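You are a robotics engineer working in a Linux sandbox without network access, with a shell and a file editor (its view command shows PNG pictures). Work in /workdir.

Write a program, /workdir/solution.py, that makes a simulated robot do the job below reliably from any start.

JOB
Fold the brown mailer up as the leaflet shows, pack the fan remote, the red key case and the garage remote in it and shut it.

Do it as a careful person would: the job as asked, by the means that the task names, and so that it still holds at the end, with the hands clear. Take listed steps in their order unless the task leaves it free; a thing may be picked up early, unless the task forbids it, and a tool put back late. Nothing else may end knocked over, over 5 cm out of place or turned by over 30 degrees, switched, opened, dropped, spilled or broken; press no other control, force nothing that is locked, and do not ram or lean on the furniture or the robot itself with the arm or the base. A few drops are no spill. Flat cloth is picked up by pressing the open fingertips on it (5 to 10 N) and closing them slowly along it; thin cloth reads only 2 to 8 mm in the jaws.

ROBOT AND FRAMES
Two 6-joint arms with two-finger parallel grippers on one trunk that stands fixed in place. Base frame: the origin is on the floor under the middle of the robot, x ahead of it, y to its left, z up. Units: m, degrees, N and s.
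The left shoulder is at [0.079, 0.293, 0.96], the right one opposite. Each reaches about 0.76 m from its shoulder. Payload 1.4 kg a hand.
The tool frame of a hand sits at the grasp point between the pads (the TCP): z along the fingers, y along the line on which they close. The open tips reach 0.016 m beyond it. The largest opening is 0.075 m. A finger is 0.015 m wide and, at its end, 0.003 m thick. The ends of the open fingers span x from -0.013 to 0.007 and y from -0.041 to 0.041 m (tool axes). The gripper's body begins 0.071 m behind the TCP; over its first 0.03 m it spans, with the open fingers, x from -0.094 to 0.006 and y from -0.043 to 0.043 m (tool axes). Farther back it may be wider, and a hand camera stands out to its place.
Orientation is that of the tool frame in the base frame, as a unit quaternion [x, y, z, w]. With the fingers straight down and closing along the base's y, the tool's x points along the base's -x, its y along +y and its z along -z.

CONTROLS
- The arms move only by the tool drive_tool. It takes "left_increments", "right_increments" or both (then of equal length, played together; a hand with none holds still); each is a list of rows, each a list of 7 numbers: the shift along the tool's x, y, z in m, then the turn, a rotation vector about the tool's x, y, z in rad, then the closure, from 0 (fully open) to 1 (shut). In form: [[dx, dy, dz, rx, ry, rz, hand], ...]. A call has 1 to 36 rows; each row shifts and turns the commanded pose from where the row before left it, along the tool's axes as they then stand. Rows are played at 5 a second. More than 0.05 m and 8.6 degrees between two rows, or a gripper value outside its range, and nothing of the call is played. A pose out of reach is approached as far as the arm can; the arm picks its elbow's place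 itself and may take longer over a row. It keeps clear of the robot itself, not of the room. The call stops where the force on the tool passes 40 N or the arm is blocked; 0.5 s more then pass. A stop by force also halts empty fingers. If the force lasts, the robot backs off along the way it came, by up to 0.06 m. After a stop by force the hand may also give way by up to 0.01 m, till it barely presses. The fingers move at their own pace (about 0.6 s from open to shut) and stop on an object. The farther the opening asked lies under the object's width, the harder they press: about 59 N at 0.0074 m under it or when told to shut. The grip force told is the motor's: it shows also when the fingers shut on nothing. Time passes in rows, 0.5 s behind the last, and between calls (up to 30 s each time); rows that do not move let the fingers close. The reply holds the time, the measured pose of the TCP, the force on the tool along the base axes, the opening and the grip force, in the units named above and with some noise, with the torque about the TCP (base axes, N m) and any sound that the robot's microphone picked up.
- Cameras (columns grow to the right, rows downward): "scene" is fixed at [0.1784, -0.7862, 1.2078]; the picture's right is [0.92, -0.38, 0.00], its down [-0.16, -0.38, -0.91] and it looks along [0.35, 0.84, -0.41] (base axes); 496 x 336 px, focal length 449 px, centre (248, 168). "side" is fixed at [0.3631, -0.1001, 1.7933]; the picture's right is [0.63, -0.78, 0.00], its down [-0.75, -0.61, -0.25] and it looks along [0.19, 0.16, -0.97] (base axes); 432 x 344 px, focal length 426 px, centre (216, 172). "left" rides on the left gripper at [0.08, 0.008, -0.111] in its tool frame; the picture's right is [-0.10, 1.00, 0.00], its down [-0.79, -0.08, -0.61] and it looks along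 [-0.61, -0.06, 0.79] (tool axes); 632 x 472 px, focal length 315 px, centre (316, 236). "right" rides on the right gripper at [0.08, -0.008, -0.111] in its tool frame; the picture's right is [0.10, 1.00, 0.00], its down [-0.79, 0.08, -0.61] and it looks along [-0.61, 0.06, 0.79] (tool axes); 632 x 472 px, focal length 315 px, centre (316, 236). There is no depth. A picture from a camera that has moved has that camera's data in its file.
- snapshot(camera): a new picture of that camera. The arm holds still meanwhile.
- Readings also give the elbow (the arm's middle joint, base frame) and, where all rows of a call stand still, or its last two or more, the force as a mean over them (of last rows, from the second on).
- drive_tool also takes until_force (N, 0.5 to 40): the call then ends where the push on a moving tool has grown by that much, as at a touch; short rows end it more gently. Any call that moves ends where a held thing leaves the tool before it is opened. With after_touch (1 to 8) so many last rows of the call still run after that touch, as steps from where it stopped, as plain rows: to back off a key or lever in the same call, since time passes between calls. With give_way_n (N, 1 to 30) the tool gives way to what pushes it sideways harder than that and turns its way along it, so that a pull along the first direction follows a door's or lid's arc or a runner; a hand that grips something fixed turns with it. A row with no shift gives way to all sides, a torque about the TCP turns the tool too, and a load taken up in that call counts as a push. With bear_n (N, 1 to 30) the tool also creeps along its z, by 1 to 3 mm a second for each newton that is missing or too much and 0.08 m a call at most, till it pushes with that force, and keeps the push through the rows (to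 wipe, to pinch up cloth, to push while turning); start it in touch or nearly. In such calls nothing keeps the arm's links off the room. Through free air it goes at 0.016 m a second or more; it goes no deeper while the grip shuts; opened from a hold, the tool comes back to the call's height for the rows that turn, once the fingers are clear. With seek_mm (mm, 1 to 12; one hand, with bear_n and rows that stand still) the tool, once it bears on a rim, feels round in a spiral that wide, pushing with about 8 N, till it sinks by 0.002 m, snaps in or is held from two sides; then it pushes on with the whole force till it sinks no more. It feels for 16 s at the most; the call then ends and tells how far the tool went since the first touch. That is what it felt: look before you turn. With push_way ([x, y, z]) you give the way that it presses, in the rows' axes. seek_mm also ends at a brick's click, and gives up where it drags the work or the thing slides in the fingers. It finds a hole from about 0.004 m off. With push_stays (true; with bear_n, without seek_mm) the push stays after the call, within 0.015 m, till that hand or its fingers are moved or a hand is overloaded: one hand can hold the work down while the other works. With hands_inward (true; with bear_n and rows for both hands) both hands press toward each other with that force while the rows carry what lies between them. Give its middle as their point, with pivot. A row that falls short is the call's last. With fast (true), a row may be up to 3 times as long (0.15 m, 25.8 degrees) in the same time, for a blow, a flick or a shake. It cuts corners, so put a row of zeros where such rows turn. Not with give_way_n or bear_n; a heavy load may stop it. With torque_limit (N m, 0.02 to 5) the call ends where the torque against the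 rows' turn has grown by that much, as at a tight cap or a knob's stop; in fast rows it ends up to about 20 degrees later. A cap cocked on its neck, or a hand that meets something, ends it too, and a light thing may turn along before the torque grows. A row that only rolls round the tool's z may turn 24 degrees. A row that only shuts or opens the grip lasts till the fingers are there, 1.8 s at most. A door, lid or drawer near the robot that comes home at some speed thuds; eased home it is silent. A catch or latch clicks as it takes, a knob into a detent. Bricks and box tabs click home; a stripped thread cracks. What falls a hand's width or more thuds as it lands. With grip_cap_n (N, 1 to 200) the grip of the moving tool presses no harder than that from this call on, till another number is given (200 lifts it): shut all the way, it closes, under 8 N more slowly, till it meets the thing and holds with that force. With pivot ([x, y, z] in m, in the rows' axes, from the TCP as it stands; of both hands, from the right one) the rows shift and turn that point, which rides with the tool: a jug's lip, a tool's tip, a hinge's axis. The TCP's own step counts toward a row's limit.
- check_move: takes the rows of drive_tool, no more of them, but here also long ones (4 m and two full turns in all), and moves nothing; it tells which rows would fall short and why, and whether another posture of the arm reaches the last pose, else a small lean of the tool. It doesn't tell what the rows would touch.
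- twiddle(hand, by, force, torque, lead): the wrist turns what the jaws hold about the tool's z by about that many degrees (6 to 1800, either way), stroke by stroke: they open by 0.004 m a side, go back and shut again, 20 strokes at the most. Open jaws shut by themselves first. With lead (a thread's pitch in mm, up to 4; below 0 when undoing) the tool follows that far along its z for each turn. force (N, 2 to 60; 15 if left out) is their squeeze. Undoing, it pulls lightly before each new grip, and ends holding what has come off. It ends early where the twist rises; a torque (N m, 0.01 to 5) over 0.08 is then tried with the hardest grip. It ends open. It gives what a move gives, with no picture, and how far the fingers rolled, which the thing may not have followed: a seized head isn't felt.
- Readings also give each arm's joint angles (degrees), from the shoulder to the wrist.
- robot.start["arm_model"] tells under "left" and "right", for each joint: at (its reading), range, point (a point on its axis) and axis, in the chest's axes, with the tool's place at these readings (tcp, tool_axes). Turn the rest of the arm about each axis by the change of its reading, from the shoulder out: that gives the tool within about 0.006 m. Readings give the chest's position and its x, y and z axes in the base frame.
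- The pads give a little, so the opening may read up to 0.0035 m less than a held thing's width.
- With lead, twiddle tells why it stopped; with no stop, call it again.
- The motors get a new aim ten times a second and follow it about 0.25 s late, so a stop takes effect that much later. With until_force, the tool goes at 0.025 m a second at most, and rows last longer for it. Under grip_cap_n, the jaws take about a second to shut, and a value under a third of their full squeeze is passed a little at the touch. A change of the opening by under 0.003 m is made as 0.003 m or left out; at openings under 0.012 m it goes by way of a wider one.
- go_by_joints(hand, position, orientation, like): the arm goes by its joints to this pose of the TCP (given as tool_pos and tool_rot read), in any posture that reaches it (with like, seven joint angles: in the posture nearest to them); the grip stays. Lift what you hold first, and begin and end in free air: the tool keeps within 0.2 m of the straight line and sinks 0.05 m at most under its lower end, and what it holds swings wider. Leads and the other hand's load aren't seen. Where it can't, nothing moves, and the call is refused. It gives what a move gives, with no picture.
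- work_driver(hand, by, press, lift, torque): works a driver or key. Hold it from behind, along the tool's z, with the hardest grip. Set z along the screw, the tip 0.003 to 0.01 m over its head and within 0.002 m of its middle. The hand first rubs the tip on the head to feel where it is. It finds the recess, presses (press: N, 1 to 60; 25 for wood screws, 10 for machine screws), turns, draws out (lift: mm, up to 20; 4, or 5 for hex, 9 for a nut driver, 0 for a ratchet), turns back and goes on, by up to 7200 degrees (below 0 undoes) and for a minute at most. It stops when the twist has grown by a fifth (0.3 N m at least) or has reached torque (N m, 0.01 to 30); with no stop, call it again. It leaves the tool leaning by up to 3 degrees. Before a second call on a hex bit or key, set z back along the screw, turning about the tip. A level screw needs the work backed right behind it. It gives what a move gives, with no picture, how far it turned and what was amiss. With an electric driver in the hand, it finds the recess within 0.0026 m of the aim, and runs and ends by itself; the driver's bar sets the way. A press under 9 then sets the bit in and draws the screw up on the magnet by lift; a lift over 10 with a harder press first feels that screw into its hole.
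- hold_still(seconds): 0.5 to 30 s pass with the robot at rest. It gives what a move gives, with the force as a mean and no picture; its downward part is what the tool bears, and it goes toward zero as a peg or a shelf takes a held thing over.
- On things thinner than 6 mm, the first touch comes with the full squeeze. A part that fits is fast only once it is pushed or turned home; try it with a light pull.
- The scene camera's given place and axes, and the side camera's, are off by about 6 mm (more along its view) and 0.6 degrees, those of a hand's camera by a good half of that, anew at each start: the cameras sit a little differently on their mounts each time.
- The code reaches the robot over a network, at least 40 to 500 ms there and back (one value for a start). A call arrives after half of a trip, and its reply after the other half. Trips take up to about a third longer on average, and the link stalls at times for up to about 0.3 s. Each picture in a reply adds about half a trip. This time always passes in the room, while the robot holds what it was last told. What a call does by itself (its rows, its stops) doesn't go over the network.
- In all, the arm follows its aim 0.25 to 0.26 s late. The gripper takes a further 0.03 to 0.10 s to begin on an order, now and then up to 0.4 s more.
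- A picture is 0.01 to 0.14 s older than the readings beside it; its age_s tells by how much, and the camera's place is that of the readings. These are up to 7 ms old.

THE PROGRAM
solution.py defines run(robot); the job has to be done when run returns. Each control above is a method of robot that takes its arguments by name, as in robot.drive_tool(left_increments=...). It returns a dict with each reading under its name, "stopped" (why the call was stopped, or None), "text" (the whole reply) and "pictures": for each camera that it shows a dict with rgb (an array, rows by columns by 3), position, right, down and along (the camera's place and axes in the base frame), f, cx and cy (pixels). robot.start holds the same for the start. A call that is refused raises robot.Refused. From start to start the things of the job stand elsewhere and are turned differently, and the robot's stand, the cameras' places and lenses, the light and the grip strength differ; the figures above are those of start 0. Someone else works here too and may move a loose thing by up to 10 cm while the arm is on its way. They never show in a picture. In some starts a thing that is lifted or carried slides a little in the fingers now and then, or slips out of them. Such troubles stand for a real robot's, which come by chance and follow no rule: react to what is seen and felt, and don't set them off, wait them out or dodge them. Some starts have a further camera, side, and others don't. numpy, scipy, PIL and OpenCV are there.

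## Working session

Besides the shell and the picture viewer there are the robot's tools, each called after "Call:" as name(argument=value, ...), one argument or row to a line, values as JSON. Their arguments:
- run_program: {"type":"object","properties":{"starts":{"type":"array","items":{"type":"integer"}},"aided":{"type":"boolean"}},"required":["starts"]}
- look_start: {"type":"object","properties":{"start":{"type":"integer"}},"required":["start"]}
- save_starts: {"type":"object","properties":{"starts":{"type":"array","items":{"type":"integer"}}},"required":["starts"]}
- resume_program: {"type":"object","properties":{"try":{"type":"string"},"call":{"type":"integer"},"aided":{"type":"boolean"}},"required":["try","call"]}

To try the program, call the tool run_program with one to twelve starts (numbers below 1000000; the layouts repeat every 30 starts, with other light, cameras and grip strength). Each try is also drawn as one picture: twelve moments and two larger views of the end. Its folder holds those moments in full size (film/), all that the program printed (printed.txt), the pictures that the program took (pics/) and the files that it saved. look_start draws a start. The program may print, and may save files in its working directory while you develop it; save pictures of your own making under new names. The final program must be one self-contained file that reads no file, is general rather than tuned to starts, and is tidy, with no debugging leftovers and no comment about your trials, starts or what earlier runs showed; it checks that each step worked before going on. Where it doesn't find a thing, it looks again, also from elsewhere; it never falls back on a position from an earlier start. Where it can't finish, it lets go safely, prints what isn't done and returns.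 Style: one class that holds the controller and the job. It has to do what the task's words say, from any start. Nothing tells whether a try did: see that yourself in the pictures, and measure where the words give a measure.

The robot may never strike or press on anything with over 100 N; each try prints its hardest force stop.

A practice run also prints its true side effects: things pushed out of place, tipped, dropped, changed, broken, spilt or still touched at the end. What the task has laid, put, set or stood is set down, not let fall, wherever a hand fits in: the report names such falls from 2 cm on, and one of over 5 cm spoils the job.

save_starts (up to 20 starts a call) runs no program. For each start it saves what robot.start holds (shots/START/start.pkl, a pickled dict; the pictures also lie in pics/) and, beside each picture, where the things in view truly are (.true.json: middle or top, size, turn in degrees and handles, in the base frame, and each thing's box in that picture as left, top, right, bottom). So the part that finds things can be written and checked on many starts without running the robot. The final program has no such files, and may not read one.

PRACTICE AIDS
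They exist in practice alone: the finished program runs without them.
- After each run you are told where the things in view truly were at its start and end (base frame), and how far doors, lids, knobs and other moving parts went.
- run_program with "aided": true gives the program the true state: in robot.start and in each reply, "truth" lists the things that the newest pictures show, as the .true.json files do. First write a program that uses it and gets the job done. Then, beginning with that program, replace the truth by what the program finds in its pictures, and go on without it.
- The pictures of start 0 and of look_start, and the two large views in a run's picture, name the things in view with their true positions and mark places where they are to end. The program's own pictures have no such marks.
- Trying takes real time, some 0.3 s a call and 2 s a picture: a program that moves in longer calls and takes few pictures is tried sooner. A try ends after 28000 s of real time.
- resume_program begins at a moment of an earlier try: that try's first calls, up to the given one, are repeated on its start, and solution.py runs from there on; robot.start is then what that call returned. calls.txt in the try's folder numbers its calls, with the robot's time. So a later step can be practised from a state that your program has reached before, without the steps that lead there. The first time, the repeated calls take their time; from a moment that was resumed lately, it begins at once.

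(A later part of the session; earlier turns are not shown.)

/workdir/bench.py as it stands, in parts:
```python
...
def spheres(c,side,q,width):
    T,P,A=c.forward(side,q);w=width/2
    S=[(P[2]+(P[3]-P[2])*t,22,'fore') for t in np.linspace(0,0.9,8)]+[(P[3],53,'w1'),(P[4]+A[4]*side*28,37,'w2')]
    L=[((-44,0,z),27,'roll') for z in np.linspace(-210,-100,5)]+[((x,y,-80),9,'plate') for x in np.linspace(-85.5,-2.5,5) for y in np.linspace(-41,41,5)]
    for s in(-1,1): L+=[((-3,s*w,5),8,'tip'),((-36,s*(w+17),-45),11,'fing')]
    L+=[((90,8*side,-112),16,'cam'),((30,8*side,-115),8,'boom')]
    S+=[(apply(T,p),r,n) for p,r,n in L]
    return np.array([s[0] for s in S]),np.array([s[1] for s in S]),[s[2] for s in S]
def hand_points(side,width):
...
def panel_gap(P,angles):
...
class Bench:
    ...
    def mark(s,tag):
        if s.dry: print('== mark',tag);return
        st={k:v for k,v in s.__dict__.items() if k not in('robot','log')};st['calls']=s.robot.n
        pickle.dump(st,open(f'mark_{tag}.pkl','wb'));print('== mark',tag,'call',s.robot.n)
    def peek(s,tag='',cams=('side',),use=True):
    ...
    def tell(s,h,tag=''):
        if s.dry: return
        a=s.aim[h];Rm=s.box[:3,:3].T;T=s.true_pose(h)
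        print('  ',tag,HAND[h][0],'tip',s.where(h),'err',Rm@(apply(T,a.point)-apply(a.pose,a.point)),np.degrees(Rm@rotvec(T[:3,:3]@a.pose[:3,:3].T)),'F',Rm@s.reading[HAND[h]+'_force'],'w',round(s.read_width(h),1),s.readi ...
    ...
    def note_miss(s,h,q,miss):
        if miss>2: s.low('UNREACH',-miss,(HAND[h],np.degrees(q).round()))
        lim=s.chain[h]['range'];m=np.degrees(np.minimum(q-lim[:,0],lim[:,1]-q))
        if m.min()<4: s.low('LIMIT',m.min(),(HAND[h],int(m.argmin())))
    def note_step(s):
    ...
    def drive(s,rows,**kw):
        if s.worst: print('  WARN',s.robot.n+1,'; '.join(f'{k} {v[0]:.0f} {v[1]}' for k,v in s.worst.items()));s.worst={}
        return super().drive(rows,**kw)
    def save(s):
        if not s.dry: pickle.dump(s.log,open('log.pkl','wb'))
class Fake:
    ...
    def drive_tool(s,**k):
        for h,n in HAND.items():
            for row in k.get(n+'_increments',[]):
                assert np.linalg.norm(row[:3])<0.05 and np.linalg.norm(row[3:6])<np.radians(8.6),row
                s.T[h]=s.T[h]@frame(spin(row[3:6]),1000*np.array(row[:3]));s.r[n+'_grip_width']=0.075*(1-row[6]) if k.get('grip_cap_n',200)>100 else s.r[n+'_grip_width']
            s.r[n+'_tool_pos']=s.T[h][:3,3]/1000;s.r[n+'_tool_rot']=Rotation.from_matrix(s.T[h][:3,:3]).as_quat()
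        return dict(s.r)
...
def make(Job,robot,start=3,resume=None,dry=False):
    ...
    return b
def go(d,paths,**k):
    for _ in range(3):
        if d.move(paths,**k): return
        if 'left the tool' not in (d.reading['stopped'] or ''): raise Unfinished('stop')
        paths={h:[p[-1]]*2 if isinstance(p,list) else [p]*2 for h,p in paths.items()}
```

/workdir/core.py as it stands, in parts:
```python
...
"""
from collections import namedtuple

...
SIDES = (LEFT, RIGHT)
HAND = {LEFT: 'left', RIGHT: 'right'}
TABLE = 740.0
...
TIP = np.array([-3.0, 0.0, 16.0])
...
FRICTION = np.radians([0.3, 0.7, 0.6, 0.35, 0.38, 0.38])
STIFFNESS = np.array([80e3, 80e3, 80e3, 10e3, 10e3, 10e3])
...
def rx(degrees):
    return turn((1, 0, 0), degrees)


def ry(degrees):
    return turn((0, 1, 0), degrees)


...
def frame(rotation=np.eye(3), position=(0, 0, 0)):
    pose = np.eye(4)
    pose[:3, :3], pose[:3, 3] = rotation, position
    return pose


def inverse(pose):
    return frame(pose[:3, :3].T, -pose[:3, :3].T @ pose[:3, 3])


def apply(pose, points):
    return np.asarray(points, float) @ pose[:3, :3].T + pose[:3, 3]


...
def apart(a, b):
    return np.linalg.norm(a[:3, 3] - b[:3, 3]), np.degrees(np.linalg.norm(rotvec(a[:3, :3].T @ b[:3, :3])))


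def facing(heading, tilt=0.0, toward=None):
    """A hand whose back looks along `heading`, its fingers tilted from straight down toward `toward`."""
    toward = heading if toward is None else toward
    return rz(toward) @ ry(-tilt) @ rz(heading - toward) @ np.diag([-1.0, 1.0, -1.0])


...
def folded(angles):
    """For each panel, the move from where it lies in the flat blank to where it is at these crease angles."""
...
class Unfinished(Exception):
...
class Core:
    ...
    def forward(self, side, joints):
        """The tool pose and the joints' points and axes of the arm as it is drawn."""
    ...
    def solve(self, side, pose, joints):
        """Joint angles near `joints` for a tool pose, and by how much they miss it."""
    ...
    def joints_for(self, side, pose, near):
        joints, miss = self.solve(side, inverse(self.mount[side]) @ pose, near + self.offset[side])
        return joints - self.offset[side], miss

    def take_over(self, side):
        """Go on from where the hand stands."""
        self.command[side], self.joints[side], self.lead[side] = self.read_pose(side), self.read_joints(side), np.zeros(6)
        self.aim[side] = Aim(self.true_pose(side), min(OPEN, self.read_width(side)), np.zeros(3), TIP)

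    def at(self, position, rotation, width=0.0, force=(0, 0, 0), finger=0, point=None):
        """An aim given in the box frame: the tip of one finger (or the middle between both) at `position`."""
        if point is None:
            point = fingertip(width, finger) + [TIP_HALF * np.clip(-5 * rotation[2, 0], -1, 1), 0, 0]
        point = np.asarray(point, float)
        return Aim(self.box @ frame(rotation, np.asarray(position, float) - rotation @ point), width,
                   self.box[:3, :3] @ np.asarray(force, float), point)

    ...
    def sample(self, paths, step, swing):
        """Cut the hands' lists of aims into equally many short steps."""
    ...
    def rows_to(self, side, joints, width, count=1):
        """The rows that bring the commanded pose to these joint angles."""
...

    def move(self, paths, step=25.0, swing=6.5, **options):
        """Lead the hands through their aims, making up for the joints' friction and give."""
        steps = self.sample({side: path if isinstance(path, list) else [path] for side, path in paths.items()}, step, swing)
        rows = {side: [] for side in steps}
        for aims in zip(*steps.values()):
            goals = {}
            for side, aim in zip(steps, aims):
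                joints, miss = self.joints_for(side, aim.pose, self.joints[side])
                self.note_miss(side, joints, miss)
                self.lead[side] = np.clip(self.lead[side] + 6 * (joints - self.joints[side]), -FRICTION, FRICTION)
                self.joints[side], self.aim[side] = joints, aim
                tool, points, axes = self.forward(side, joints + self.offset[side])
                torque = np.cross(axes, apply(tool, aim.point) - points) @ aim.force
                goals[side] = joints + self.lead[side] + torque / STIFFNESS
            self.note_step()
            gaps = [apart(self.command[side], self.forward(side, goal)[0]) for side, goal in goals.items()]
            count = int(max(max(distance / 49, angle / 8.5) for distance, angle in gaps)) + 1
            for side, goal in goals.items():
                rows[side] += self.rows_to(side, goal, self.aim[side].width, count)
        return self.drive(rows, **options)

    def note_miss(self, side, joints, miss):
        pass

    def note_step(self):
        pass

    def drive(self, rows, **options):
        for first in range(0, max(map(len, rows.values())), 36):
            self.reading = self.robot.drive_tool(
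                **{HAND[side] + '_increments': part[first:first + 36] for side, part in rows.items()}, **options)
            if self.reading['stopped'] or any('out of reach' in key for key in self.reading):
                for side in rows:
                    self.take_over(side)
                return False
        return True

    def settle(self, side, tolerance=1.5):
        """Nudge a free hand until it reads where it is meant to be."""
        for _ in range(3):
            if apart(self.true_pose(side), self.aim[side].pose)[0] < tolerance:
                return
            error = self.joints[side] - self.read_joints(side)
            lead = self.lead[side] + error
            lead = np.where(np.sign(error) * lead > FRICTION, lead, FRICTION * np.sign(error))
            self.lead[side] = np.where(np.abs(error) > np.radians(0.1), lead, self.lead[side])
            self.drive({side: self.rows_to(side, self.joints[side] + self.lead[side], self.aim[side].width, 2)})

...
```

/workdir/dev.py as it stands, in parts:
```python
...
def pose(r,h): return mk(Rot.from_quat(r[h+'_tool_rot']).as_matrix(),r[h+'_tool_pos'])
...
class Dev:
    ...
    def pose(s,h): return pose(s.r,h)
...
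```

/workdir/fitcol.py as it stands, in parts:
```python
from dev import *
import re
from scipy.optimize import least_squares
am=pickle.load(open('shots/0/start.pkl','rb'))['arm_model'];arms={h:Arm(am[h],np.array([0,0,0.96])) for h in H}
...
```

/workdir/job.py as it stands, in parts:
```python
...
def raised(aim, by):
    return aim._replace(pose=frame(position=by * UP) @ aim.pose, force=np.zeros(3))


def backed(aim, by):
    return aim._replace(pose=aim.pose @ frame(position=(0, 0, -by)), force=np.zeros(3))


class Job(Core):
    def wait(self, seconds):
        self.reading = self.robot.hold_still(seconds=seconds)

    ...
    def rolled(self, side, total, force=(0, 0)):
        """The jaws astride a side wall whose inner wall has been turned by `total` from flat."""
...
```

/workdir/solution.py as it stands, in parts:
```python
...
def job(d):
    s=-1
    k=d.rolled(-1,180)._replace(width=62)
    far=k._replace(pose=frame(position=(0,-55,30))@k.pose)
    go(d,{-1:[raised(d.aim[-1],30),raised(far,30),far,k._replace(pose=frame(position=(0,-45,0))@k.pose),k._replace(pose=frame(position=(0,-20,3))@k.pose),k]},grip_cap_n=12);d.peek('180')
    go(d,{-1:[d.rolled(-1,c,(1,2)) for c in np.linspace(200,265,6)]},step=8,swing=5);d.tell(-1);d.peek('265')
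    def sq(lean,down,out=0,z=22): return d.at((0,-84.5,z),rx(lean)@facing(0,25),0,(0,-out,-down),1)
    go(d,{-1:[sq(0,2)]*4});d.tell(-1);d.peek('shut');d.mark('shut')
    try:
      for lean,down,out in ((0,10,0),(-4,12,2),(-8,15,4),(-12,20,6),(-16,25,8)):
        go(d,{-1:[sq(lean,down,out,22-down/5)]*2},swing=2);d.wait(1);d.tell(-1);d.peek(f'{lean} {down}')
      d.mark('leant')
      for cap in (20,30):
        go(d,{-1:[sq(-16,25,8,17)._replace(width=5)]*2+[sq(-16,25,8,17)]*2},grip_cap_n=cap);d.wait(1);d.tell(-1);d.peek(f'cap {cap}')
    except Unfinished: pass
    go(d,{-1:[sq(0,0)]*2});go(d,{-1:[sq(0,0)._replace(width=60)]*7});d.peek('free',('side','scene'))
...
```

Call:
resume_program(
  try="040_start3",
  call=236,
  aided=true,
)

```text
start 3: the program ran to its end; ended at 471 s after 32 calls; force stops 0; side effects: parcel front is still touched; parcel right side is still touched; parcel right roll is still touched; parcel right inner is still touched; picture: runs/042_start3/film.png
truly, at the start (base frame, m): brown mailer middle [0.422, -0.046, 0.741], turned -88.0 degrees; fan remote middle [0.529, 0.18, 0.748], turned -78.0 degrees; brown mailer inside top [0.426, -0.046, 0.743], turned -88.0 degrees; red key case middle [0.342, -0.4, 0.748], turned 69.0 degrees; garage remote middle [0.316, 0.246, 0.748], turned 164.0 degrees; brown mailer right front ear middle [0.337, -0.165, 0.741], turned to -0.0 degrees (shut 90.0, open 0.0); brown mailer front wall middle [0.332, -0.049, 0.741], turned to 0.0 degrees (shut 90.0, open 0.0); brown mailer left front ear middle [0.328, 0.067, 0.741], turned to -0.0 degrees (shut 90.0, open 0.0); brown mailer right outer wall middle [0.427, -0.171, 0.741], turned to -0.0 degrees (shut 90.0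, open 0.0); brown mailer right wall top middle [0.428, -0.206, 0.741], turned to 0.0 degrees (shut 90.0, open 0.0); brown mailer left wall top middle [0.416, 0.114, 0.741], turned to 0.0 degrees (shut 90.0, open 0.0); brown mailer left outer wall middle [0.417, 0.079, 0.741], turned to -0.0 degrees (shut 90.0, open 0.0); brown mailer left inner wall middle [0.415, 0.148, 0.741], turned to 0.0 degrees (shut 90.0, open 0.0); brown mailer right inner wall middle [0.429, -0.24, 0.741], turned to 0.0 degrees (shut 90.0, open 0.0); brown mailer right back ear middle [0.515, -0.159, 0.741], turned to 0.0 degrees (shut 90.0, open 0.0); brown mailer back wall middle [0.513, -0.042, 0.741], turned to -0.0 degrees (shut 90.0, open 0.0)
truly, at the end (base frame, m): brown mailer middle [0.435, -0.02, 0.742], turned -83.0 degrees; fan remote middle [0.533, 0.181, 0.748], turned -79.0 degrees; brown mailer inside top [0.439, -0.02, 0.743], turned -83.0 degrees; red key case middle [0.342, -0.4, 0.748], turned 69.0 degrees; garage remote middle [0.316, 0.246, 0.748], turned 164.0 degrees; brown mailer right outer wall middle [0.448, -0.121, 0.773], turned to 74.5 degrees (shut 90.0, open 0.0); brown mailer right front ear middle [0.413, -0.114, 0.773], turned to 88.2 degrees (shut 90.0, open 0.0); brown mailer right inner wall middle [0.445, -0.099, 0.805], turned to 99.2 degrees (shut 90.0, open 0.0); brown mailer left front ear middle [0.363, 0.088, 0.772], turned to 0.2 degrees (shut 90.0, open 0.0); brown mailer right wall top middle [0.449, -0.13, 0.806], turned to 14.3 degrees (shut 90.0, open 0.0); brown mailer front wall middle [0.376, -0.027, 0.774], turned to 88.8 degrees (shut 90.0, open 0.0); brown mailer left outer wall middle [0.421, 0.104, 0.742], turned to 0.7 degrees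 (shut 90.0, open 0.0); brown mailer right back ear middle [0.535, -0.125, 0.755], turned to 3.4 degrees (shut 90.0, open 0.0); brown mailer left wall top middle [0.417, 0.138, 0.743], turned to -0.0 degrees (shut 90.0, open 0.0); brown mailer back wall middle [0.523, -0.01, 0.754], turned to 24.3 degrees (shut 90.0, open 0.0); brown mailer left inner wall middle [0.412, 0.172, 0.743], turned to -0.0 degrees (shut 90.0, open 0.0)
truly, parts that move: brown mailer right front ear turns from 90 (shut) to 0 (open) degrees: -0 at the start, -0 to 111.4 on the way, 88.2 at the end; brown mailer front wall turns from 90 (shut) to 0 (open) degrees: 0 at the start, 0 to 91.8 on the way, 88.8 at the end; brown mailer left front ear turns from 90 (shut) to 0 (open) degrees: -0 at the start, -0 to 0.2 on the way, 0.2 at the end; brown mailer right outer wall turns from 90 (shut) to 0 (open) degrees: -0 at the start, -0 to 81.8 on the way, 74.5 at the end; brown mailer right wall top turns from 90 (shut) to 0 (open) degrees: 0 at the start, 0 to 50.4 on the way, 14.3 at the end; brown mailer left wall top turns from 90 (shut) to 0 (open) degrees: 0 at the start, 0 to 0 on the way, -0 at the end; brown mailer left outer wall turns from 90 (shut) to 0 (open) degrees: -0 at the start, -0 to 0.8 on the way, 0.7 at the end; brown mailer left inner wall turns from 90 (shut) to 0 (open) degrees: 0 at the start, 0 to 0 on the way, -0 at the end
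  STOP 237 stopped in row 25 (right hand): the held thing left the tool; the commanded pose is now the measured one
  [0] 180 t 432.3 FW89 BW24 RFE88 RBE3 RO67 RT41 RI77 | ([0.432, -0.022, 0.743], 5.0, 1)
    r tip [  0.1 -64.2  33.3] err [ 0.1 15.4  9.8] [ 4.4  0.3 -0.3] F [-3.7 -2.4  6.4] w 58.8 11.6
  [1] 265 t 435.3 FW90 BW24 LO1 RFE105 RBE3 RO74 RT8 RI110 | ([0.437, -0.015, 0.741], 7.0, 0)
    r tip [ -4.1 -74.3  31. ] err [-4.1 10.2  9. ] [ 2.8  0.9 -0.3] F [-5.5 -1.3  8.7] w 58.5 9.6
  [2] shut t 437.3 FW90 BW24 RFE109 RBE3 RO77 RT8 RI110 | ([0.439, -0.014, 0.741], 8.0, 0)
== mark shut call 243
    r tip [ -3.3 -74.2  18.8] err [-3.3 10.3 -1.2] [ 2.8  1.4 -0.2] F [-4.6 -0.3  9.2] w 57.0 10.1
  [3] 0 10 t 441.6 FW90 BW24 RFE109 RBE3 RO79 RT11 RI108 | ([0.439, -0.014, 0.741], 8.0, 0)
    r tip [ -4.5 -75.7  16.2] err [-4.5  8.8 -3.4] [ 2.6  1.5 -0.8] F [-1.7  0.9 10.8] w 57.0 10.4
  [4] -4 12 t 445.1 FW91 BW24 RFE109 RBE3 RO80 RT10 RI110 | ([0.439, -0.014, 0.742], 8.0, 0)
    r tip [ -5.7 -78.8  13.4] err [-5.7  5.7 -5.6] [ 2.1  1.5 -1.1] F [-1.1  1.1 12.4] w 57.3 12.0
  [5] -8 15 t 448.7 FW92 BW24 RFE107 RBE3 RO81 RT11 RI110 | ([0.438, -0.014, 0.742], 8.0, 0)
    r tip [ -5.7 -82.    9.9] err [-5.7  2.5 -8.1] [ 2.1  1.6 -1.4] F [ 0.1  4.  16.6] w 57.7 13.6
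  [6] -12 20 t 452.4 FW92 BW24 RFE103 RBE3 RO81 RT13 RI111 | ([0.438, -0.014, 0.742], 8.0, 0)
    r tip [ -8.6 -85.6   4.6] err [ -8.6  -1.1 -12.4] [ 2.   2.6 -2.1] F [ 2.   4.3 20. ] w 58.5 11.7
  [7] -16 25 t 456.5 FW90 BW24 RFE89 RBE3 RO81 RT18 RI107 | ([0.438, -0.014, 0.741], 8.0, 0)
== mark leant call 258
    r tip [ -8.5 -85.5   4.5] err [ -8.5  -1.  -12.5] [ 2.   2.6 -2.1] F [ 0.1  4.  21.9] w 58.5 21.5
  [8] cap 20 t 460.2 FW90 BW24 RFE89 RBE3 RO82 RT18 RI107 | ([0.438, -0.014, 0.741], 8.0, 0)
    r tip [ -8.5 -85.6   4.5] err [ -8.5  -1.1 -12.5] [ 2.   2.6 -2.1] F [-0.8  3.7 20.7] w 58.1 26.5
  [9] cap 30 t 464.0 FW90 BW24 RFE89 RBE3 RO82 RT17 RI108 | ([0.438, -0.014, 0.741], 8.0, 0)
  [11] free t 469.9 FW89 BW24 RFE88 RBE3 RO74 RT14 RI99 | ([0.435, -0.02, 0.742], 7.0, 0)
```

```bash
cd /workdir && python3 - <<'E'
s=open('core.py').read()
old=s[s.index("    def move(self, paths"):s.index("    def note_miss(self")]
new='''    def move(self, paths, step=25.0, swing=6.5, **options):
        """Lead the hands through their aims. Letting go of something does not end the move."""
        steps = self.sample({side: path if isinstance(path, list) else [path] for side, path in paths.items()}, step, swing)
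        for _ in range(6):
            rows, owners = self.plan(steps)
            played = self.drive(rows, **options)
            if played == len(owners):
                return True
            if 'left the tool' not in (self.reading['stopped'] or ''):
                break
            steps = {side: aims[owners[played]:] for side, aims in steps.items()}
        return False

    def plan(self, steps):
        """Rows for these aims that make up for the joints' friction and give, and each row's aim."""
        rows, owners = {side: [] for side in steps}, []
        for index, aims in enumerate(zip(*steps.values())):
            goals = {}
            for side, aim in zip(steps, aims):
                joints, miss = self.joints_for(side, aim.pose, self.joints[side])
                self.note_miss(side, joints, miss)
                self.lead[side] = np.clip(self.lead[side] + 6 * (joints - self.joints[side]), -FRICTION, FRICTION)
                self.joints[side], self.aim[side] = joints, aim
                tool, points, axes = self.forward(side, joints + self.offset[side])
                torque = np.cross(axes, apply(tool, aim.point) - points) @ aim.force
                goals[side] = joints + self.lead[side] + torque / STIFFNESS
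            self.note_step()
            gaps = [apart(self.command[side], self.forward(side, goal)[0]) for side, goal in goals.items()]
            count = int(max(max(distance / 49, angle / 8.5) for distance, angle in gaps)) + 1
            for side, goal in goals.items():
                rows[side] += self.rows_to(side, goal, self.aim[side].width, count)
            owners += [index] * count
        return rows, owners

'''
s=s.replace(old,new)
old=s[s.index("    def drive(self, rows"):s.index("    def settle(self")]
new='''    def drive(self, rows, **options):
        """Play rows and tell how many of them went through."""
        total = max(map(len, rows.values()))
        for first in range(0, total, 36):
            self.reading = self.robot.drive_tool(
                **{HAND[side] + '_increments': part[first:first + 36] for side, part in rows.items()}, **options)
            if self.reading['stopped'] or any('out of reach' in key for key in self.reading):
                for side in rows:
                    self.take_over(side)
                row = re.search(r'row (\\d+)', self.reading['stopped'] or '')
                return min(total - 1, first + int(row.group(1)) - 1) if row else first
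        return total

'''
s=s.replace(old,new).replace("from collections import namedtuple","import re\nfrom collections import namedtuple")
open('core.py','w').write(s)
s=open('bench.py').read()
s=s[:s.index("def go(d,paths")]+"def go(d,paths,**k):\n    if not d.move(paths,**k): raise Unfinished('stop')\n"
open('bench.py','w').write(s)
s=open('solution.py').read()
s=s.replace("k=d.rolled(-1,180)._replace(width=62)","k=d.rolled(-1,200)._replace(width=62)").replace("""far,k._replace(pose=frame(position=(0,-45,0))@k.pose),k._replace(pose=frame(position=(0,-20,3))@k.pose),k]""","""far]+[d.at((0,-y,z),rx(l)@facing(0,25),62,(0,f,0),-1) for y,z,l,f in ((140,35,50,0),(126,35,50,1),(108,38,45,2),(94.7,38,40,3),(94.7,32,30,3))]""").replace("(0,-55,30)","(0,-55,45)").replace("d.peek('180')","d.peek('180')\n    if not d.dry and d.angles['outer',-1]<86: return")
open('solution.py','w').write(s)
E
python3 solution.py | cut -c1-200 | head
```

```text
  WARN 237 touch l FW -1 fing-1; touch l LFE -0 fing-1; touch r RO -1 fing-1; touch r RT -0 fing-1; touch r RI -1 fing-1
  -- 180 FW90 BW24 RFE87 RBE3 RO52 RT50 RI67
  WARN 238 touch l FW -1 fing-1; touch l LFE -0 fing-1; touch r RFE 0 fing-1; touch r RI -1 fing+1
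  -- 265 FW90 BW24 RFE87 RBE3 RO52 RT50 RI67
  WARN 239 touch l FW -1 fing-1; touch l LFE -0 fing-1; touch r RFE -1 fing-1; touch r RI -1 fing-1
  -- shut FW90 BW24 RFE87 RBE3 RO52 RT50 RI67
== mark shut
  WARN 240 touch l FW -1 fing-1; touch l LFE -0 fing-1; touch r RFE -1 fing-1; touch r RI -1 fing-1
  -- 0 10 FW90 BW24 RFE87 RBE3 RO52 RT50 RI67
  WARN 242 touch l FW -1 fing-1; touch l LFE -0 fing-1; touch r RFE -1 fing-1; touch r RI -1 fing-1
```

Call:
resume_program(
  try="040_start3",
  call=236,
  aided=true,
)

```text
start 3: the program ran to its end; ended at 470 s after 31 calls; force stops 0; side effects: parcel front is still touched; parcel right inner is still touched; picture: runs/043_start3/film.png
truly, at the start (base frame, m): brown mailer middle [0.422, -0.046, 0.741], turned -88.0 degrees; fan remote middle [0.529, 0.18, 0.748], turned -78.0 degrees; brown mailer inside top [0.426, -0.046, 0.743], turned -88.0 degrees; red key case middle [0.342, -0.4, 0.748], turned 69.0 degrees; garage remote middle [0.316, 0.246, 0.748], turned 164.0 degrees; brown mailer right front ear middle [0.337, -0.165, 0.741], turned to -0.0 degrees (shut 90.0, open 0.0); brown mailer front wall middle [0.332, -0.049, 0.741], turned to 0.0 degrees (shut 90.0, open 0.0); brown mailer left front ear middle [0.328, 0.067, 0.741], turned to -0.0 degrees (shut 90.0, open 0.0); brown mailer right outer wall middle [0.427, -0.171, 0.741], turned to -0.0 degrees (shut 90.0, open 0.0); brown mailer right wall top middle [0.428, -0.206, 0.741], turned to 0.0 degrees (shut 90.0, open 0.0); brown mailer left wall top middle [0.416, 0.114, 0.741], turned to 0.0 degrees (shut 90.0, open 0.0); brown mailer left outer wall middle [0.417, 0.079, 0.741], turned to -0.0 degrees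 (shut 90.0, open 0.0); brown mailer left inner wall middle [0.415, 0.148, 0.741], turned to 0.0 degrees (shut 90.0, open 0.0); brown mailer right inner wall middle [0.429, -0.24, 0.741], turned to 0.0 degrees (shut 90.0, open 0.0); brown mailer right back ear middle [0.515, -0.159, 0.741], turned to 0.0 degrees (shut 90.0, open 0.0); brown mailer back wall middle [0.513, -0.042, 0.741], turned to -0.0 degrees (shut 90.0, open 0.0)
truly, at the end (base frame, m): brown mailer middle [0.43, -0.02, 0.741], turned -85.0 degrees; fan remote middle [0.533, 0.181, 0.748], turned -79.0 degrees; brown mailer inside top [0.434, -0.02, 0.743], turned -85.0 degrees; red key case middle [0.342, -0.4, 0.748], turned 69.0 degrees; garage remote middle [0.316, 0.246, 0.748], turned 164.0 degrees; brown mailer right outer wall middle [0.438, -0.115, 0.773], turned to 86.1 degrees (shut 90.0, open 0.0); brown mailer right front ear middle [0.405, -0.113, 0.772], turned to 89.3 degrees (shut 90.0, open 0.0); brown mailer right inner wall middle [0.436, -0.091, 0.786], turned to 83.0 degrees (shut 90.0, open 0.0); brown mailer left front ear middle [0.361, 0.091, 0.772], turned to 0.2 degrees (shut 90.0, open 0.0); brown mailer right wall top middle [0.438, -0.114, 0.806], turned to 57.9 degrees (shut 90.0, open 0.0); brown mailer front wall middle [0.371, -0.025, 0.773], turned to 89.9 degrees (shut 90.0, open 0.0); brown mailer left outer wall middle [0.419, 0.105, 0.742], turned to 0.0 degrees (shut 90.0, open 0.0); brown mailer right back ear middle [0.525, -0.128, 0.755], turned to 3.4 degrees (shut 90.0, open 0.0); brown mailer left wall top middle [0.416, 0.139, 0.742], turned to -0.0 degrees (shut 90.0, open 0.0); brown mailer back wall middle [0.517, -0.012, 0.754], turned to 24.2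 degrees (shut 90.0, open 0.0); brown mailer left inner wall middle [0.413, 0.174, 0.742], turned to -0.0 degrees (shut 90.0, open 0.0)
truly, parts that move: brown mailer right front ear turns from 90 (shut) to 0 (open) degrees: -0 at the start, -0 to 92.3 on the way, 89.3 at the end; brown mailer front wall turns from 90 (shut) to 0 (open) degrees: 0 at the start, 0 to 90 on the way, 89.9 at the end; brown mailer left front ear turns from 90 (shut) to 0 (open) degrees: -0 at the start, -0 to 0.2 on the way, 0.2 at the end; brown mailer right outer wall turns from 90 (shut) to 0 (open) degrees: -0 at the start, -0 to 90.5 on the way, 86.1 at the end; brown mailer right wall top turns from 90 (shut) to 0 (open) degrees: 0 at the start, 0 to 68.9 on the way, 57.9 at the end; brown mailer left wall top turns from 90 (shut) to 0 (open) degrees: 0 at the start, 0 to 0 on the way, -0 at the end; brown mailer left outer wall turns from 90 (shut) to 0 (open) degrees: -0 at the start, -0 to -0 on the way, 0 at the end; brown mailer left inner wall turns from 90 (shut) to 0 (open) degrees: 0 at the start, 0 to 0 on the way, -0 at the end
  [0] 180 t 431.2 FW90 BW24 RFE90 RBE3 RO90 RT48 RI69 | ([0.43, -0.02, 0.741], 5.0, 0)
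    r tip [-13.4 -71.3   5. ] err [-13.4   8.3 -18.5] [ 1.5  3.1 -0. ] F [-4.  -5.2  2.2] w 25.2 8.2
  [1] 265 t 434.8 FW90 BW24 RFE90 RBE3 RO89 RT62 RI103 | ([0.43, -0.02, 0.741], 5.0, 0)
    r tip [-13.6 -81.3   4.6] err [-13.6   3.2 -17.4] [ 1.   3.3 -0.7] F [-4.4 -5.9  4.5] w 18.5 9.4
  [2] shut t 436.8 FW90 BW24 RFE90 RBE3 RO90 RT67 RI105 | ([0.43, -0.02, 0.741], 5.0, 0)
== mark shut call 242
    r tip [-14.9 -81.4   2.6] err [-14.9   3.1 -17.4] [ 0.7  3.5 -0.8] F [ 0.1 -3.1 11.5] w 16.3 7.5
  [3] 0 10 t 440.6 FW90 BW24 RFE90 RBE3 RO90 RT67 RI106 | ([0.43, -0.02, 0.741], 5.0, 0)
    r tip [-15.4 -82.4   2.6] err [-15.4   2.1 -17. ] [ 1.5  4.2 -1. ] F [-1.  -5.  14.2] w 16.6 10.5
  [4] -4 12 t 444.3 FW90 BW24 RFE90 RBE3 RO90 RT67 RI106 | ([0.43, -0.02, 0.741], 5.0, 0)
    r tip [-17.3 -83.6   1.8] err [-17.3   0.9 -17.2] [ 2.8  5.  -2. ] F [-0.2 -3.7 19.3] w 17.8 11.2
  [5] -8 15 t 448.4 FW90 BW24 RFE92 RBE3 RO90 RT67 RI106 | ([0.43, -0.02, 0.741], 5.0, 0)
    r tip [-18.7 -85.1   1.3] err [-18.7  -0.6 -16.7] [ 3.2  5.7 -2.3] F [-0.6 -4.3 22.6] w 21.1 14.1
  [6] -12 20 t 452.1 FW90 BW24 RFE92 RBE3 RO90 RT67 RI106 | ([0.43, -0.02, 0.741], 5.0, 0)
    r tip [-23.7 -89.5  -3.4] err [-23.7  -5.  -20.4] [ 2.5  7.  -2.7] F [ 1.4 -3.9 27.3] w 24.1 15.0
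  [7] -16 25 t 455.6 FW90 BW24 RFE92 RBE3 RO90 RT68 RI107 | ([0.43, -0.02, 0.741], 5.0, 0)
== mark leant call 257
    r tip [-22.9 -93.1  -2.7] err [-22.9  -8.6 -19.7] [ 0.8  6.6 -2.2] F [ 1.4 -1.9 26.2] w 20.0 21.1
  [8] cap 20 t 459.4 FW90 BW24 RFE90 RBE3 RO90 RT69 RI111 | ([0.43, -0.02, 0.741], 5.0, 0)
    r tip [-23.  -93.2  -2.9] err [-23.   -8.7 -19.9] [ 0.7  6.6 -2.2] F [ 1.9 -2.3 25.8] w 20.0 27.0
  [9] cap 30 t 463.1 FW90 BW24 RFE90 RBE3 RO90 RT69 RI111 | ([0.43, -0.02, 0.741], 5.0, 0)
  [11] free t 468.9 FW90 BW24 RFE89 RBE3 RO86 RT58 RI83 | ([0.43, -0.02, 0.741], 5.0, 0)
```

```bash
cd /workdir && cat > solution.py <<'E'
import sys; sys.path.insert(0,'/workdir')
from bench import *
from job import *
def run(robot,dry=False):
    d=make(Job,robot,3,resume=(40,'on'),dry=dry)
    try: job(d)
    finally: d.save()
def job(d):
    s=-1
    def tip(top,tilt,inward,down):
        p=apply(folded({('outer',s):90,('top',s):top})['top',s],(0,s*163.2,0));H=facing(90,tilt)
        return d.at(p-[0,0,down/6],H,66,(0,-s*inward,-down),point=TIP)
    for t,vt,i,dn in ((45,35,6,8),(60,25,6,15),(75,15,5,21),(88,10,4,26)):
        go(d,{-1:tip(t,vt,i,dn)},swing=3);d.wait(1);d.tell(-1);d.peek(f'{dn}N')
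    if not d.dry and d.angles['top',-1]<80: return
    go(d,{1:[raised(d.aim[1],2)]*2});a=d.aim[1];go(d,{1:[a._replace(width=40)]*6});d.peek('L open')
    H=rx(-48)@facing(0,15)
    go(d,{1:[d.at((-66,100,100),facing(-90,45),40),d.at((-20,60,120),rx(-40)@facing(-40,15),20),d.at((0,20,80),H,0),d.at((0,-50,25),H,0)]},grip_cap_n=200);d.settle(1);d.peek('L near');d.mark('near')
    for y,f in ((-66,0),(-72,0.5),(-77,1),(-81,1.5),(-84,2),(-85,4),(-85,8)):
        go(d,{1:d.at((0,y,22),H,0,(0,-f,0))},step=4);d.tell(1);d.peek(f'{y}')
    go(d,{1:[d.at((0,-84,22),H,0),d.at((0,-50,25),H,0),d.at((0,20,80),H,0)]});d.peek('L off')
    go(d,{-1:[tip(80,10,2,0),backed(tip(80,10,0,0),40)]});d.peek('off',('side','scene'));d.mark('clicked')
if __name__=='__main__': run(Fake(),True)
E
python3 solution.py | grep -E "HANDS|UNREACH|LIMIT|PLATF|TABLE|Err" | cut -c1-200
```

```text
  WARN 225 touch l RI -1 fing-1; touch r RT 2 fing+1; touch r RI 2 fing+1; HANDS 10 ('w2', 'plate')
  WARN 226 HANDS 4 ('w2', 'plate'); touch l RI -1 fing-1; touch r RT 2 fing+1; touch r RI 2 fing+1
  WARN 227 HANDS -1 ('w2', 'plate'); touch l RI -1 fing-1; touch r RT 2 fing+1; touch r RI 2 fing+1
  WARN 228 HANDS -5 ('w2', 'plate'); touch l RI -1 fing-1; touch r RT 2 fing+1; touch r RI 2 fing+1
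  WARN 229 HANDS -8 ('w2', 'plate'); touch l RI -1 fing-1; touch r RT 2 fing+1; touch r RI 2 fing+1
  WARN 230 HANDS -9 ('w2', 'plate'); touch l RI -1 fing+1; touch r RT 2 fing+1; touch r RI 2 fing+1
  WARN 231 HANDS -9 ('w2', 'plate'); touch l RI -1 fing+1; touch r RT 2 fing+1; touch r RI 2 fing+1
  WARN 232 HANDS -9 ('w2', 'plate'); touch l RI -1 fing-1; touch r RT 2 fing+1; touch r RI 2 fing+1
```

```bash
cd /workdir && cat > s1.py <<'E'
from bench import *
from job import *
d=make(Job,Fake(),3,resume=(40,'on'),dry=True)
def gap(aims):
    S={};out=[]
    for h,a in aims.items():
        q,m=d.joints_for(h,a.pose,d.joints[h]); lim=d.chain[h]['range']
        if m>1: return -999
        if np.degrees(np.minimum(q-lim[:,0],lim[:,1]-q)).min()<4: return -998
        S[h]=spheres(d,h,q,a.width)
    (p,r,n),(p2,r2,n2)=S[1],S[-1]
    return (np.linalg.norm(p[:,None]-p2,axis=2)-r[:,None]-r2).min()
A={'front':90,'back':90,('front ear',1):85,('back ear',1):85}
def clear(a):
    P,N=hand_points(1,a.width);P=apply(inverse(d.box)@a.pose,P);return min(v.min() for k,v in panel_gap(P,A).items() if k!='floor' and k[1]!=-1 or k==('wing',-1))
for vt in (10,20,30):
    R=d.at((0,-86.3,66),facing(90,vt),66,point=TIP);res=[]
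    for head in (-90,-45,0,45):
      for t in (0,15,30):
        for lean in (30,40,50,60):
            a=d.at((0,-84,22),rx(-lean)@facing(head,t,0),0)
            res.append((round(gap({1:a,-1:R})),round(clear(a)),head,t,lean))
    res.sort(key=lambda r:-min(r[0],r[1]*2));print(vt,res[:7])
E
python3 s1.py
```

```text
10 [(20, 1, 0, 15, 60), (17, 1, 0, 30, 60), (8, 0, 45, 15, 50), (2, -1, -45, 15, 60), (0, -1, 0, 0, 40), (10, -1, 0, 0, 50), (21, -1, 0, 0, 60)]
20 [(15, 3, -45, 30, 60), (15, 1, 0, 15, 50), (30, 1, 0, 15, 60), (13, 1, 0, 30, 50), (35, 1, 0, 30, 60), (0, 11, -90, 0, 60), (3, 0, 45, 15, 40)]
30 [(13, 11, -90, 0, 60), (9, 6, -45, 30, 50), (9, 4, 0, 30, 40), (18, 3, -45, 30, 60), (4, 4, -90, 15, 60), (12, 2, -45, 15, 50), (11, 1, 0, 15, 40)]
```

```bash
cd /workdir && sed -i 's/(75,15,5,21),(88,10,4,26)/(75,22,5,21),(88,22,4,27)/; s/tip(80,10,/tip(80,22,/g; s/H=rx(-48)@facing(0,15)/H=rx(-52)@facing(0,20)/' solution.py && python3 solution.py | grep -E "HANDS|UNREACH|LIMIT|PLATF|TABLE|Err" | cut -c1-200
```

```text
(no output)
```

Call:
resume_program(
  try="040_start3",
  call=213,
  aided=true,
)

```text
start 3: the program ran to its end; ended at 411 s after 12 calls; force stops 0; side effects: parcel front is still touched; parcel right roll is still touched; picture: runs/044_start3/film.png
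truly, at the start (base frame, m): brown mailer middle [0.422, -0.046, 0.741], turned -88.0 degrees; fan remote middle [0.529, 0.18, 0.748], turned -78.0 degrees; brown mailer inside top [0.426, -0.046, 0.743], turned -88.0 degrees; red key case middle [0.342, -0.4, 0.748], turned 69.0 degrees; garage remote middle [0.316, 0.246, 0.748], turned 164.0 degrees; brown mailer right front ear middle [0.337, -0.165, 0.741], turned to -0.0 degrees (shut 90.0, open 0.0); brown mailer front wall middle [0.332, -0.049, 0.741], turned to 0.0 degrees (shut 90.0, open 0.0); brown mailer left front ear middle [0.328, 0.067, 0.741], turned to -0.0 degrees (shut 90.0, open 0.0); brown mailer right outer wall middle [0.427, -0.171, 0.741], turned to -0.0 degrees (shut 90.0, open 0.0); brown mailer right wall top middle [0.428, -0.206, 0.741], turned to 0.0 degrees (shut 90.0, open 0.0); brown mailer left wall top middle [0.416, 0.114, 0.741], turned to 0.0 degrees (shut 90.0, open 0.0); brown mailer left outer wall middle [0.417, 0.079, 0.741], turned to -0.0 degrees (shut 90.0, open 0.0); brown mailer left inner wall middle [0.415, 0.148, 0.741], turned to 0.0 degrees (shut 90.0, open 0.0); brown mailer right inner wall middle [0.429, -0.24, 0.741], turned to 0.0 degrees (shut 90.0, open 0.0); brown mailer right back ear middle [0.515, -0.159, 0.741], turned to 0.0 degrees (shut 90.0, open 0.0); brown mailer back wall middle [0.513, -0.042, 0.741], turned to -0.0 degrees (shut 90.0, open 0.0)
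truly, at the end (base frame, m): brown mailer middle [0.426, -0.024, 0.741], turned -85.0 degrees; fan remote middle [0.533, 0.181, 0.748], turned -79.0 degrees; brown mailer inside top [0.43, -0.023, 0.743], turned -85.0 degrees; red key case middle [0.342, -0.4, 0.748], turned 69.0 degrees; garage remote middle [0.316, 0.246, 0.748], turned 164.0 degrees; brown mailer right wall top middle [0.433, -0.113, 0.806], turned to 65.0 degrees (shut 90.0, open 0.0); brown mailer left front ear middle [0.358, 0.088, 0.772], turned to 0.2 degrees (shut 90.0, open 0.0); brown mailer right outer wall middle [0.433, -0.116, 0.773], turned to 90.4 degrees (shut 90.0, open 0.0); brown mailer right inner wall middle [0.431, -0.09, 0.783], turned to 74.8 degrees (shut 90.0, open 0.0); brown mailer front wall middle [0.367, -0.028, 0.773], turned to 90.0 degrees (shut 90.0, open 0.0); brown mailer left outer wall middle [0.416, 0.101, 0.742], turned to 0.0 degrees (shut 90.0, open 0.0); brown mailer left wall top middle [0.413, 0.136, 0.742], turned to -0.0 degrees (shut 90.0, open 0.0); brown mailer right back ear middle [0.521, -0.133, 0.755], turned to 3.4 degrees (shut 90.0, open 0.0); brown mailer left inner wall middle [0.411, 0.17, 0.742], turned to -0.0 degrees (shut 90.0, open 0.0); brown mailer back wall middle [0.514, -0.017, 0.754], turned to 24.2 degrees (shut 90.0, open 0.0); brown mailer left back ear middle [0.503, 0.099, 0.754], turned to -0.0 degrees (shut 90.0, open 0.0)
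truly, parts that move: brown mailer right front ear turns from 90 (shut) to 0 (open) degrees: -0 at the start, -0 to 90.2 on the way, 90.1 at the end; brown mailer front wall turns from 90 (shut) to 0 (open) degrees: 0 at the start, 0 to 90 on the way, 90 at the end; brown mailer left front ear turns from 90 (shut) to 0 (open) degrees: -0 at the start, -0 to 0.2 on the way, 0.2 at the end; brown mailer right outer wall turns from 90 (shut) to 0 (open) degrees: -0 at the start, -0 to 90.5 on the way, 90.4 at the end; brown mailer right wall top turns from 90 (shut) to 0 (open) degrees: 0 at the start, 0 to 65 on the way, 65 at the end; brown mailer left wall top turns from 90 (shut) to 0 (open) degrees: 0 at the start, 0 to 0 on the way, -0 at the end; brown mailer left outer wall turns from 90 (shut) to 0 (open) degrees: -0 at the start, -0 to -0 on the way, 0 at the end; brown mailer left inner wall turns from 90 (shut) to 0 (open) degrees: 0 at the start, 0 to 0 on the way, -0 at the end
    r tip [ -5.6 -84.7  69.1] err [-5.6  4.7 -0.1] [ 1.2  1.5 -0.1] F [-4.5 -5.7  8.3] w 65.1 0.0
  [0] 8N t 399.7 FW90 RFE90 RBE3 RO90 RT48 RI75 | ([0.426, -0.024, 0.741], 5.0, 0)
    r tip [ -8.6 -84.5  67. ] err [-8.6  3.5  0.1] [ 0.7  2.1 -0.3] F [-5.3 -6.4 15.9] w 65.1 0.0
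  [1] 15N t 403.5 FW90 BW24 RFE90 RBE3 RO90 RT61 RI75 | ([0.426, -0.024, 0.741], 5.0, 0)
    r tip [ -8.8 -84.7  65.2] err [-8.8  2.2  0.8] [ 0.5  2.3 -0.3] F [-5.9 -5.2 22.6] w 64.8 0.1
  [2] 21N t 407.0 FW90 BW24 RFE90 RBE3 RO90 RT65 RI75 | ([0.426, -0.024, 0.741], 5.0, 0)
    r tip [-12.8 -86.5  58.2] err [-12.8  -0.1  -3.6] [-0.2  2.8 -0.1] F [-3.7 -3.8 27.4] w 64.8 0.0
  [3] 27N t 410.6 FW90 BW24 RFE90 RBE3 RO90 RT65 RI75 | ([0.426, -0.024, 0.741], 5.0, 0)
```

```bash
cd /workdir && cat > s1.py <<'E'
from bench import *
from job import *
import itertools
d=make(Job,Fake(),3,dry=True)
for h in SIDES: d.offset[h]*=0;d.mount[h]=np.eye(4)
d.box=frame(position=(410,0,TABLE))
def ik(s,aim):
    p=aim.pose[:3,3]-d.chain[s]['points'][0];q=np.array([np.arctan2(p[1],p[0])*d.chain[s]['axes'][0][2],0.7,1.6,0.8,1.57,0])
    q,m=d.solve(s,aim.pose,q);q,m=d.solve(s,aim.pose,q);lim=d.chain[s]['range']
    return q if m<1 and np.degrees(np.minimum(q-lim[:,0],lim[:,1]-q)).min()>6 and q[2]>np.radians(15) else None
def gap(S1,S2):
    (p,r,n),(p2,r2,n2)=S1,S2
    return (np.linalg.norm(p[:,None]-p2,axis=2)-r[:,None]-r2).min()
def clear(h,a,A,skip):
    P,N=hand_points(h,a.width);P=apply(inverse(d.box)@a.pose,P);return min((v.min(),str(k)) for k,v in panel_gap(P,A).items() if k not in skip)
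if __name__=='__main__':
  A={'front':86,'back':86,('front ear',1):85,('back ear',1):85,('front ear',-1):90,('back ear',-1):90,('outer',-1):90,('top',-1):90,('inner',-1):90}
  Rs=[];Ls=[]
  for head,x,fw in itertools.product((-80,-60,-40,-20,0,45,70,90,120),(-40,-20,0,20,35),(0,15,30)):
    a=d.at((x,-86.3,66),ry(-fw)@facing(head),0,point=TIP);q=ik(-1,a)
    if q is None: continue
    c=clear(-1,a,A,[(k,-1) for k in('outer','top','inner','front ear','back ear')])
    if c[0]>6: Rs.append(((head,x,fw,round(c[0])),spheres(d,-1,q,0)))
  for head,t,lean,x,z in itertools.product((-90,-45,0,45,80),(0,15,30),(20,30,40,50),(-25,0,25),(25,40)):
    a=d.at((x,-84,z),rx(-lean)@facing(head,t,0),0);q=ik(1,a)
    if q is None: continue
    c=clear(1,a,A,[('inner',-1),('top',-1),('front ear',-1),('back ear',-1),('outer',-1)])
    if c[0]>6: Ls.append(((head,t,lean,x,z,round(c[0])),spheres(d,1,q,0)))
  print(len(Rs),len(Ls))
  res=sorted(((min(gap(r[1],l[1]),2*r[0][-1],2*l[0][-1]),round(gap(r[1],l[1])),r[0],l[0]) for r in Rs for l in Ls),reverse=True)
  for r in res[:14]: print(r[1:])
  print([r[1:] for r in res if r[2][0]>0][:5])
E
python3 s1.py
```

```text
90 83
(25, (-60, -40, 15, 14), (0, 15, 40, -25, 25, 11))
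(23, (-40, -40, 15, 14), (0, 15, 40, -25, 25, 11))
(23, (-80, -20, 30, 26), (0, 15, 40, -25, 25, 11))
(22, (-60, -20, 30, 25), (0, 15, 40, -25, 25, 11))
(22, (-60, -40, 30, 11), (0, 15, 40, -25, 25, 11))
(21, (-60, -20, 15, 31), (0, 15, 40, -25, 25, 11))
(22, (-60, 20, 30, 35), (0, 15, 50, -25, 40, 10))
(21, (-20, -40, 30, 11), (0, 15, 50, -25, 40, 10))
(21, (-40, -40, 30, 10), (0, 15, 50, -25, 40, 10))
(21, (-40, -40, 30, 10), (0, 15, 40, -25, 25, 11))
(21, (-60, 0, 15, 22), (0, 15, 50, -25, 40, 10))
(21, (-60, -40, 30, 11), (0, 15, 50, -25, 40, 10))
(21, (-60, -40, 15, 14), (0, 15, 50, -25, 40, 10))
(21, (-80, 0, 15, 41), (0, 15, 50, -25, 40, 10))
[(15, (120, -40, 30, 7), (-90, 0, 20, 0, 40, 23)), (12, (120, -40, 30, 7), (-90, 0, 20, 0, 25, 22)), (10, (120, -40, 30, 7), (-90, 0, 30, 0, 40, 22)), (8, (120, -40, 30, 7), (-90, 0, 30, 0, 25, 21)), (7, (120, -40, 30, 7), (0, 15, 50, -25, 40, 10))]
```

```bash
cd /workdir && cat > solution.py <<'E'
import sys; sys.path.insert(0,'/workdir')
from bench import *
from job import *
def run(robot,dry=False):
    d=make(Job,robot,3,resume=(40,'on'),dry=dry)
    try: job(d)
    finally: d.save()
def job(d):
    s=-1
    def tip(top,tilt,inward,down,outer=90,off=0):
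        p=apply(folded({('outer',s):outer,('top',s):top})['top',s],(-15,s*163.2,0));H=rx(tilt)@ry(-15)@facing(-75)
        return d.at(p-[0,0,down/6]-off*H[:,2],H,0,(0,-s*inward,-down),point=TIP)
    go(d,{-1:[backed(d.aim[-1],80),d.at((0,-200,130),facing(0,10),0),tip(30,35,0,0,45,50),tip(30,35,0,0,45,8)]});d.settle(-1)
    go(d,{-1:[tip(30,35,0.5,0.5,50),tip(30,35,2,1,70),tip(33,35,4,3,90)]},step=5);d.tell(-1);d.peek('on')
    for t,vt,i,dn in ((45,30,6,8),(60,18,6,15),(75,5,5,21),(88,-4,4,27)):
        go(d,{-1:tip(t,vt,i,dn)},swing=3);d.wait(1);d.tell(-1);d.peek(f'{dn}N')
    if not d.dry and d.angles['top',-1]<80: return
    d.mark('pressed')
    go(d,{1:[raised(d.aim[1],2)]*2});a=d.aim[1];go(d,{1:[a._replace(width=40)]*6});d.peek('L open')
    H=rx(-45)@facing(0,15)
    go(d,{1:[d.at((-66,100,100),facing(-90,45),40),d.at((-20,60,120),rx(-40)@facing(-40,15),20),d.at((-22,20,80),H,0),d.at((-22,-50,25),H,0)]},grip_cap_n=200);d.settle(1);d.peek('L near');d.mark('near')
    for y,f in ((-66,0),(-72,0.5),(-77,1),(-81,1.5),(-84,2),(-85,4),(-85,8)):
        go(d,{1:d.at((-22,y,24),H,0,(0,-f,0))},step=4);d.tell(1);d.peek(f'{y}')
    go(d,{1:[d.at((-22,-84,24),H,0),d.at((-22,-50,25),H,0),d.at((-22,20,80),H,0)]});d.peek('L off')
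    go(d,{-1:[tip(80,0,2,0),backed(tip(80,0,0,0),40)]});d.peek('off',('side','scene'));d.mark('clicked')
if __name__=='__main__': run(Fake(),True)
E
python3 solution.py | grep -E "HANDS|UNREACH|LIMIT|PLATF|TABLE|Err" | cut -c1-200
```

```text
  WARN 231 HANDS 13 ('w1', 'cam'); touch l RI -1 fing-1; touch r RT 1 fing-1; touch r RI 1 fing-1
  WARN 232 HANDS 13 ('w1', 'cam'); touch l RI -1 fing+1; touch r RT 1 fing-1; touch r RI 1 fing-1
  WARN 233 HANDS 13 ('w1', 'cam'); touch l RI -1 fing+1; touch r RT 1 fing-1; touch r RI 1 fing-1
  WARN 234 HANDS 13 ('w1', 'cam'); touch l RI -1 fing-1; touch r RT 1 fing-1; touch r RI 1 fing-1
```

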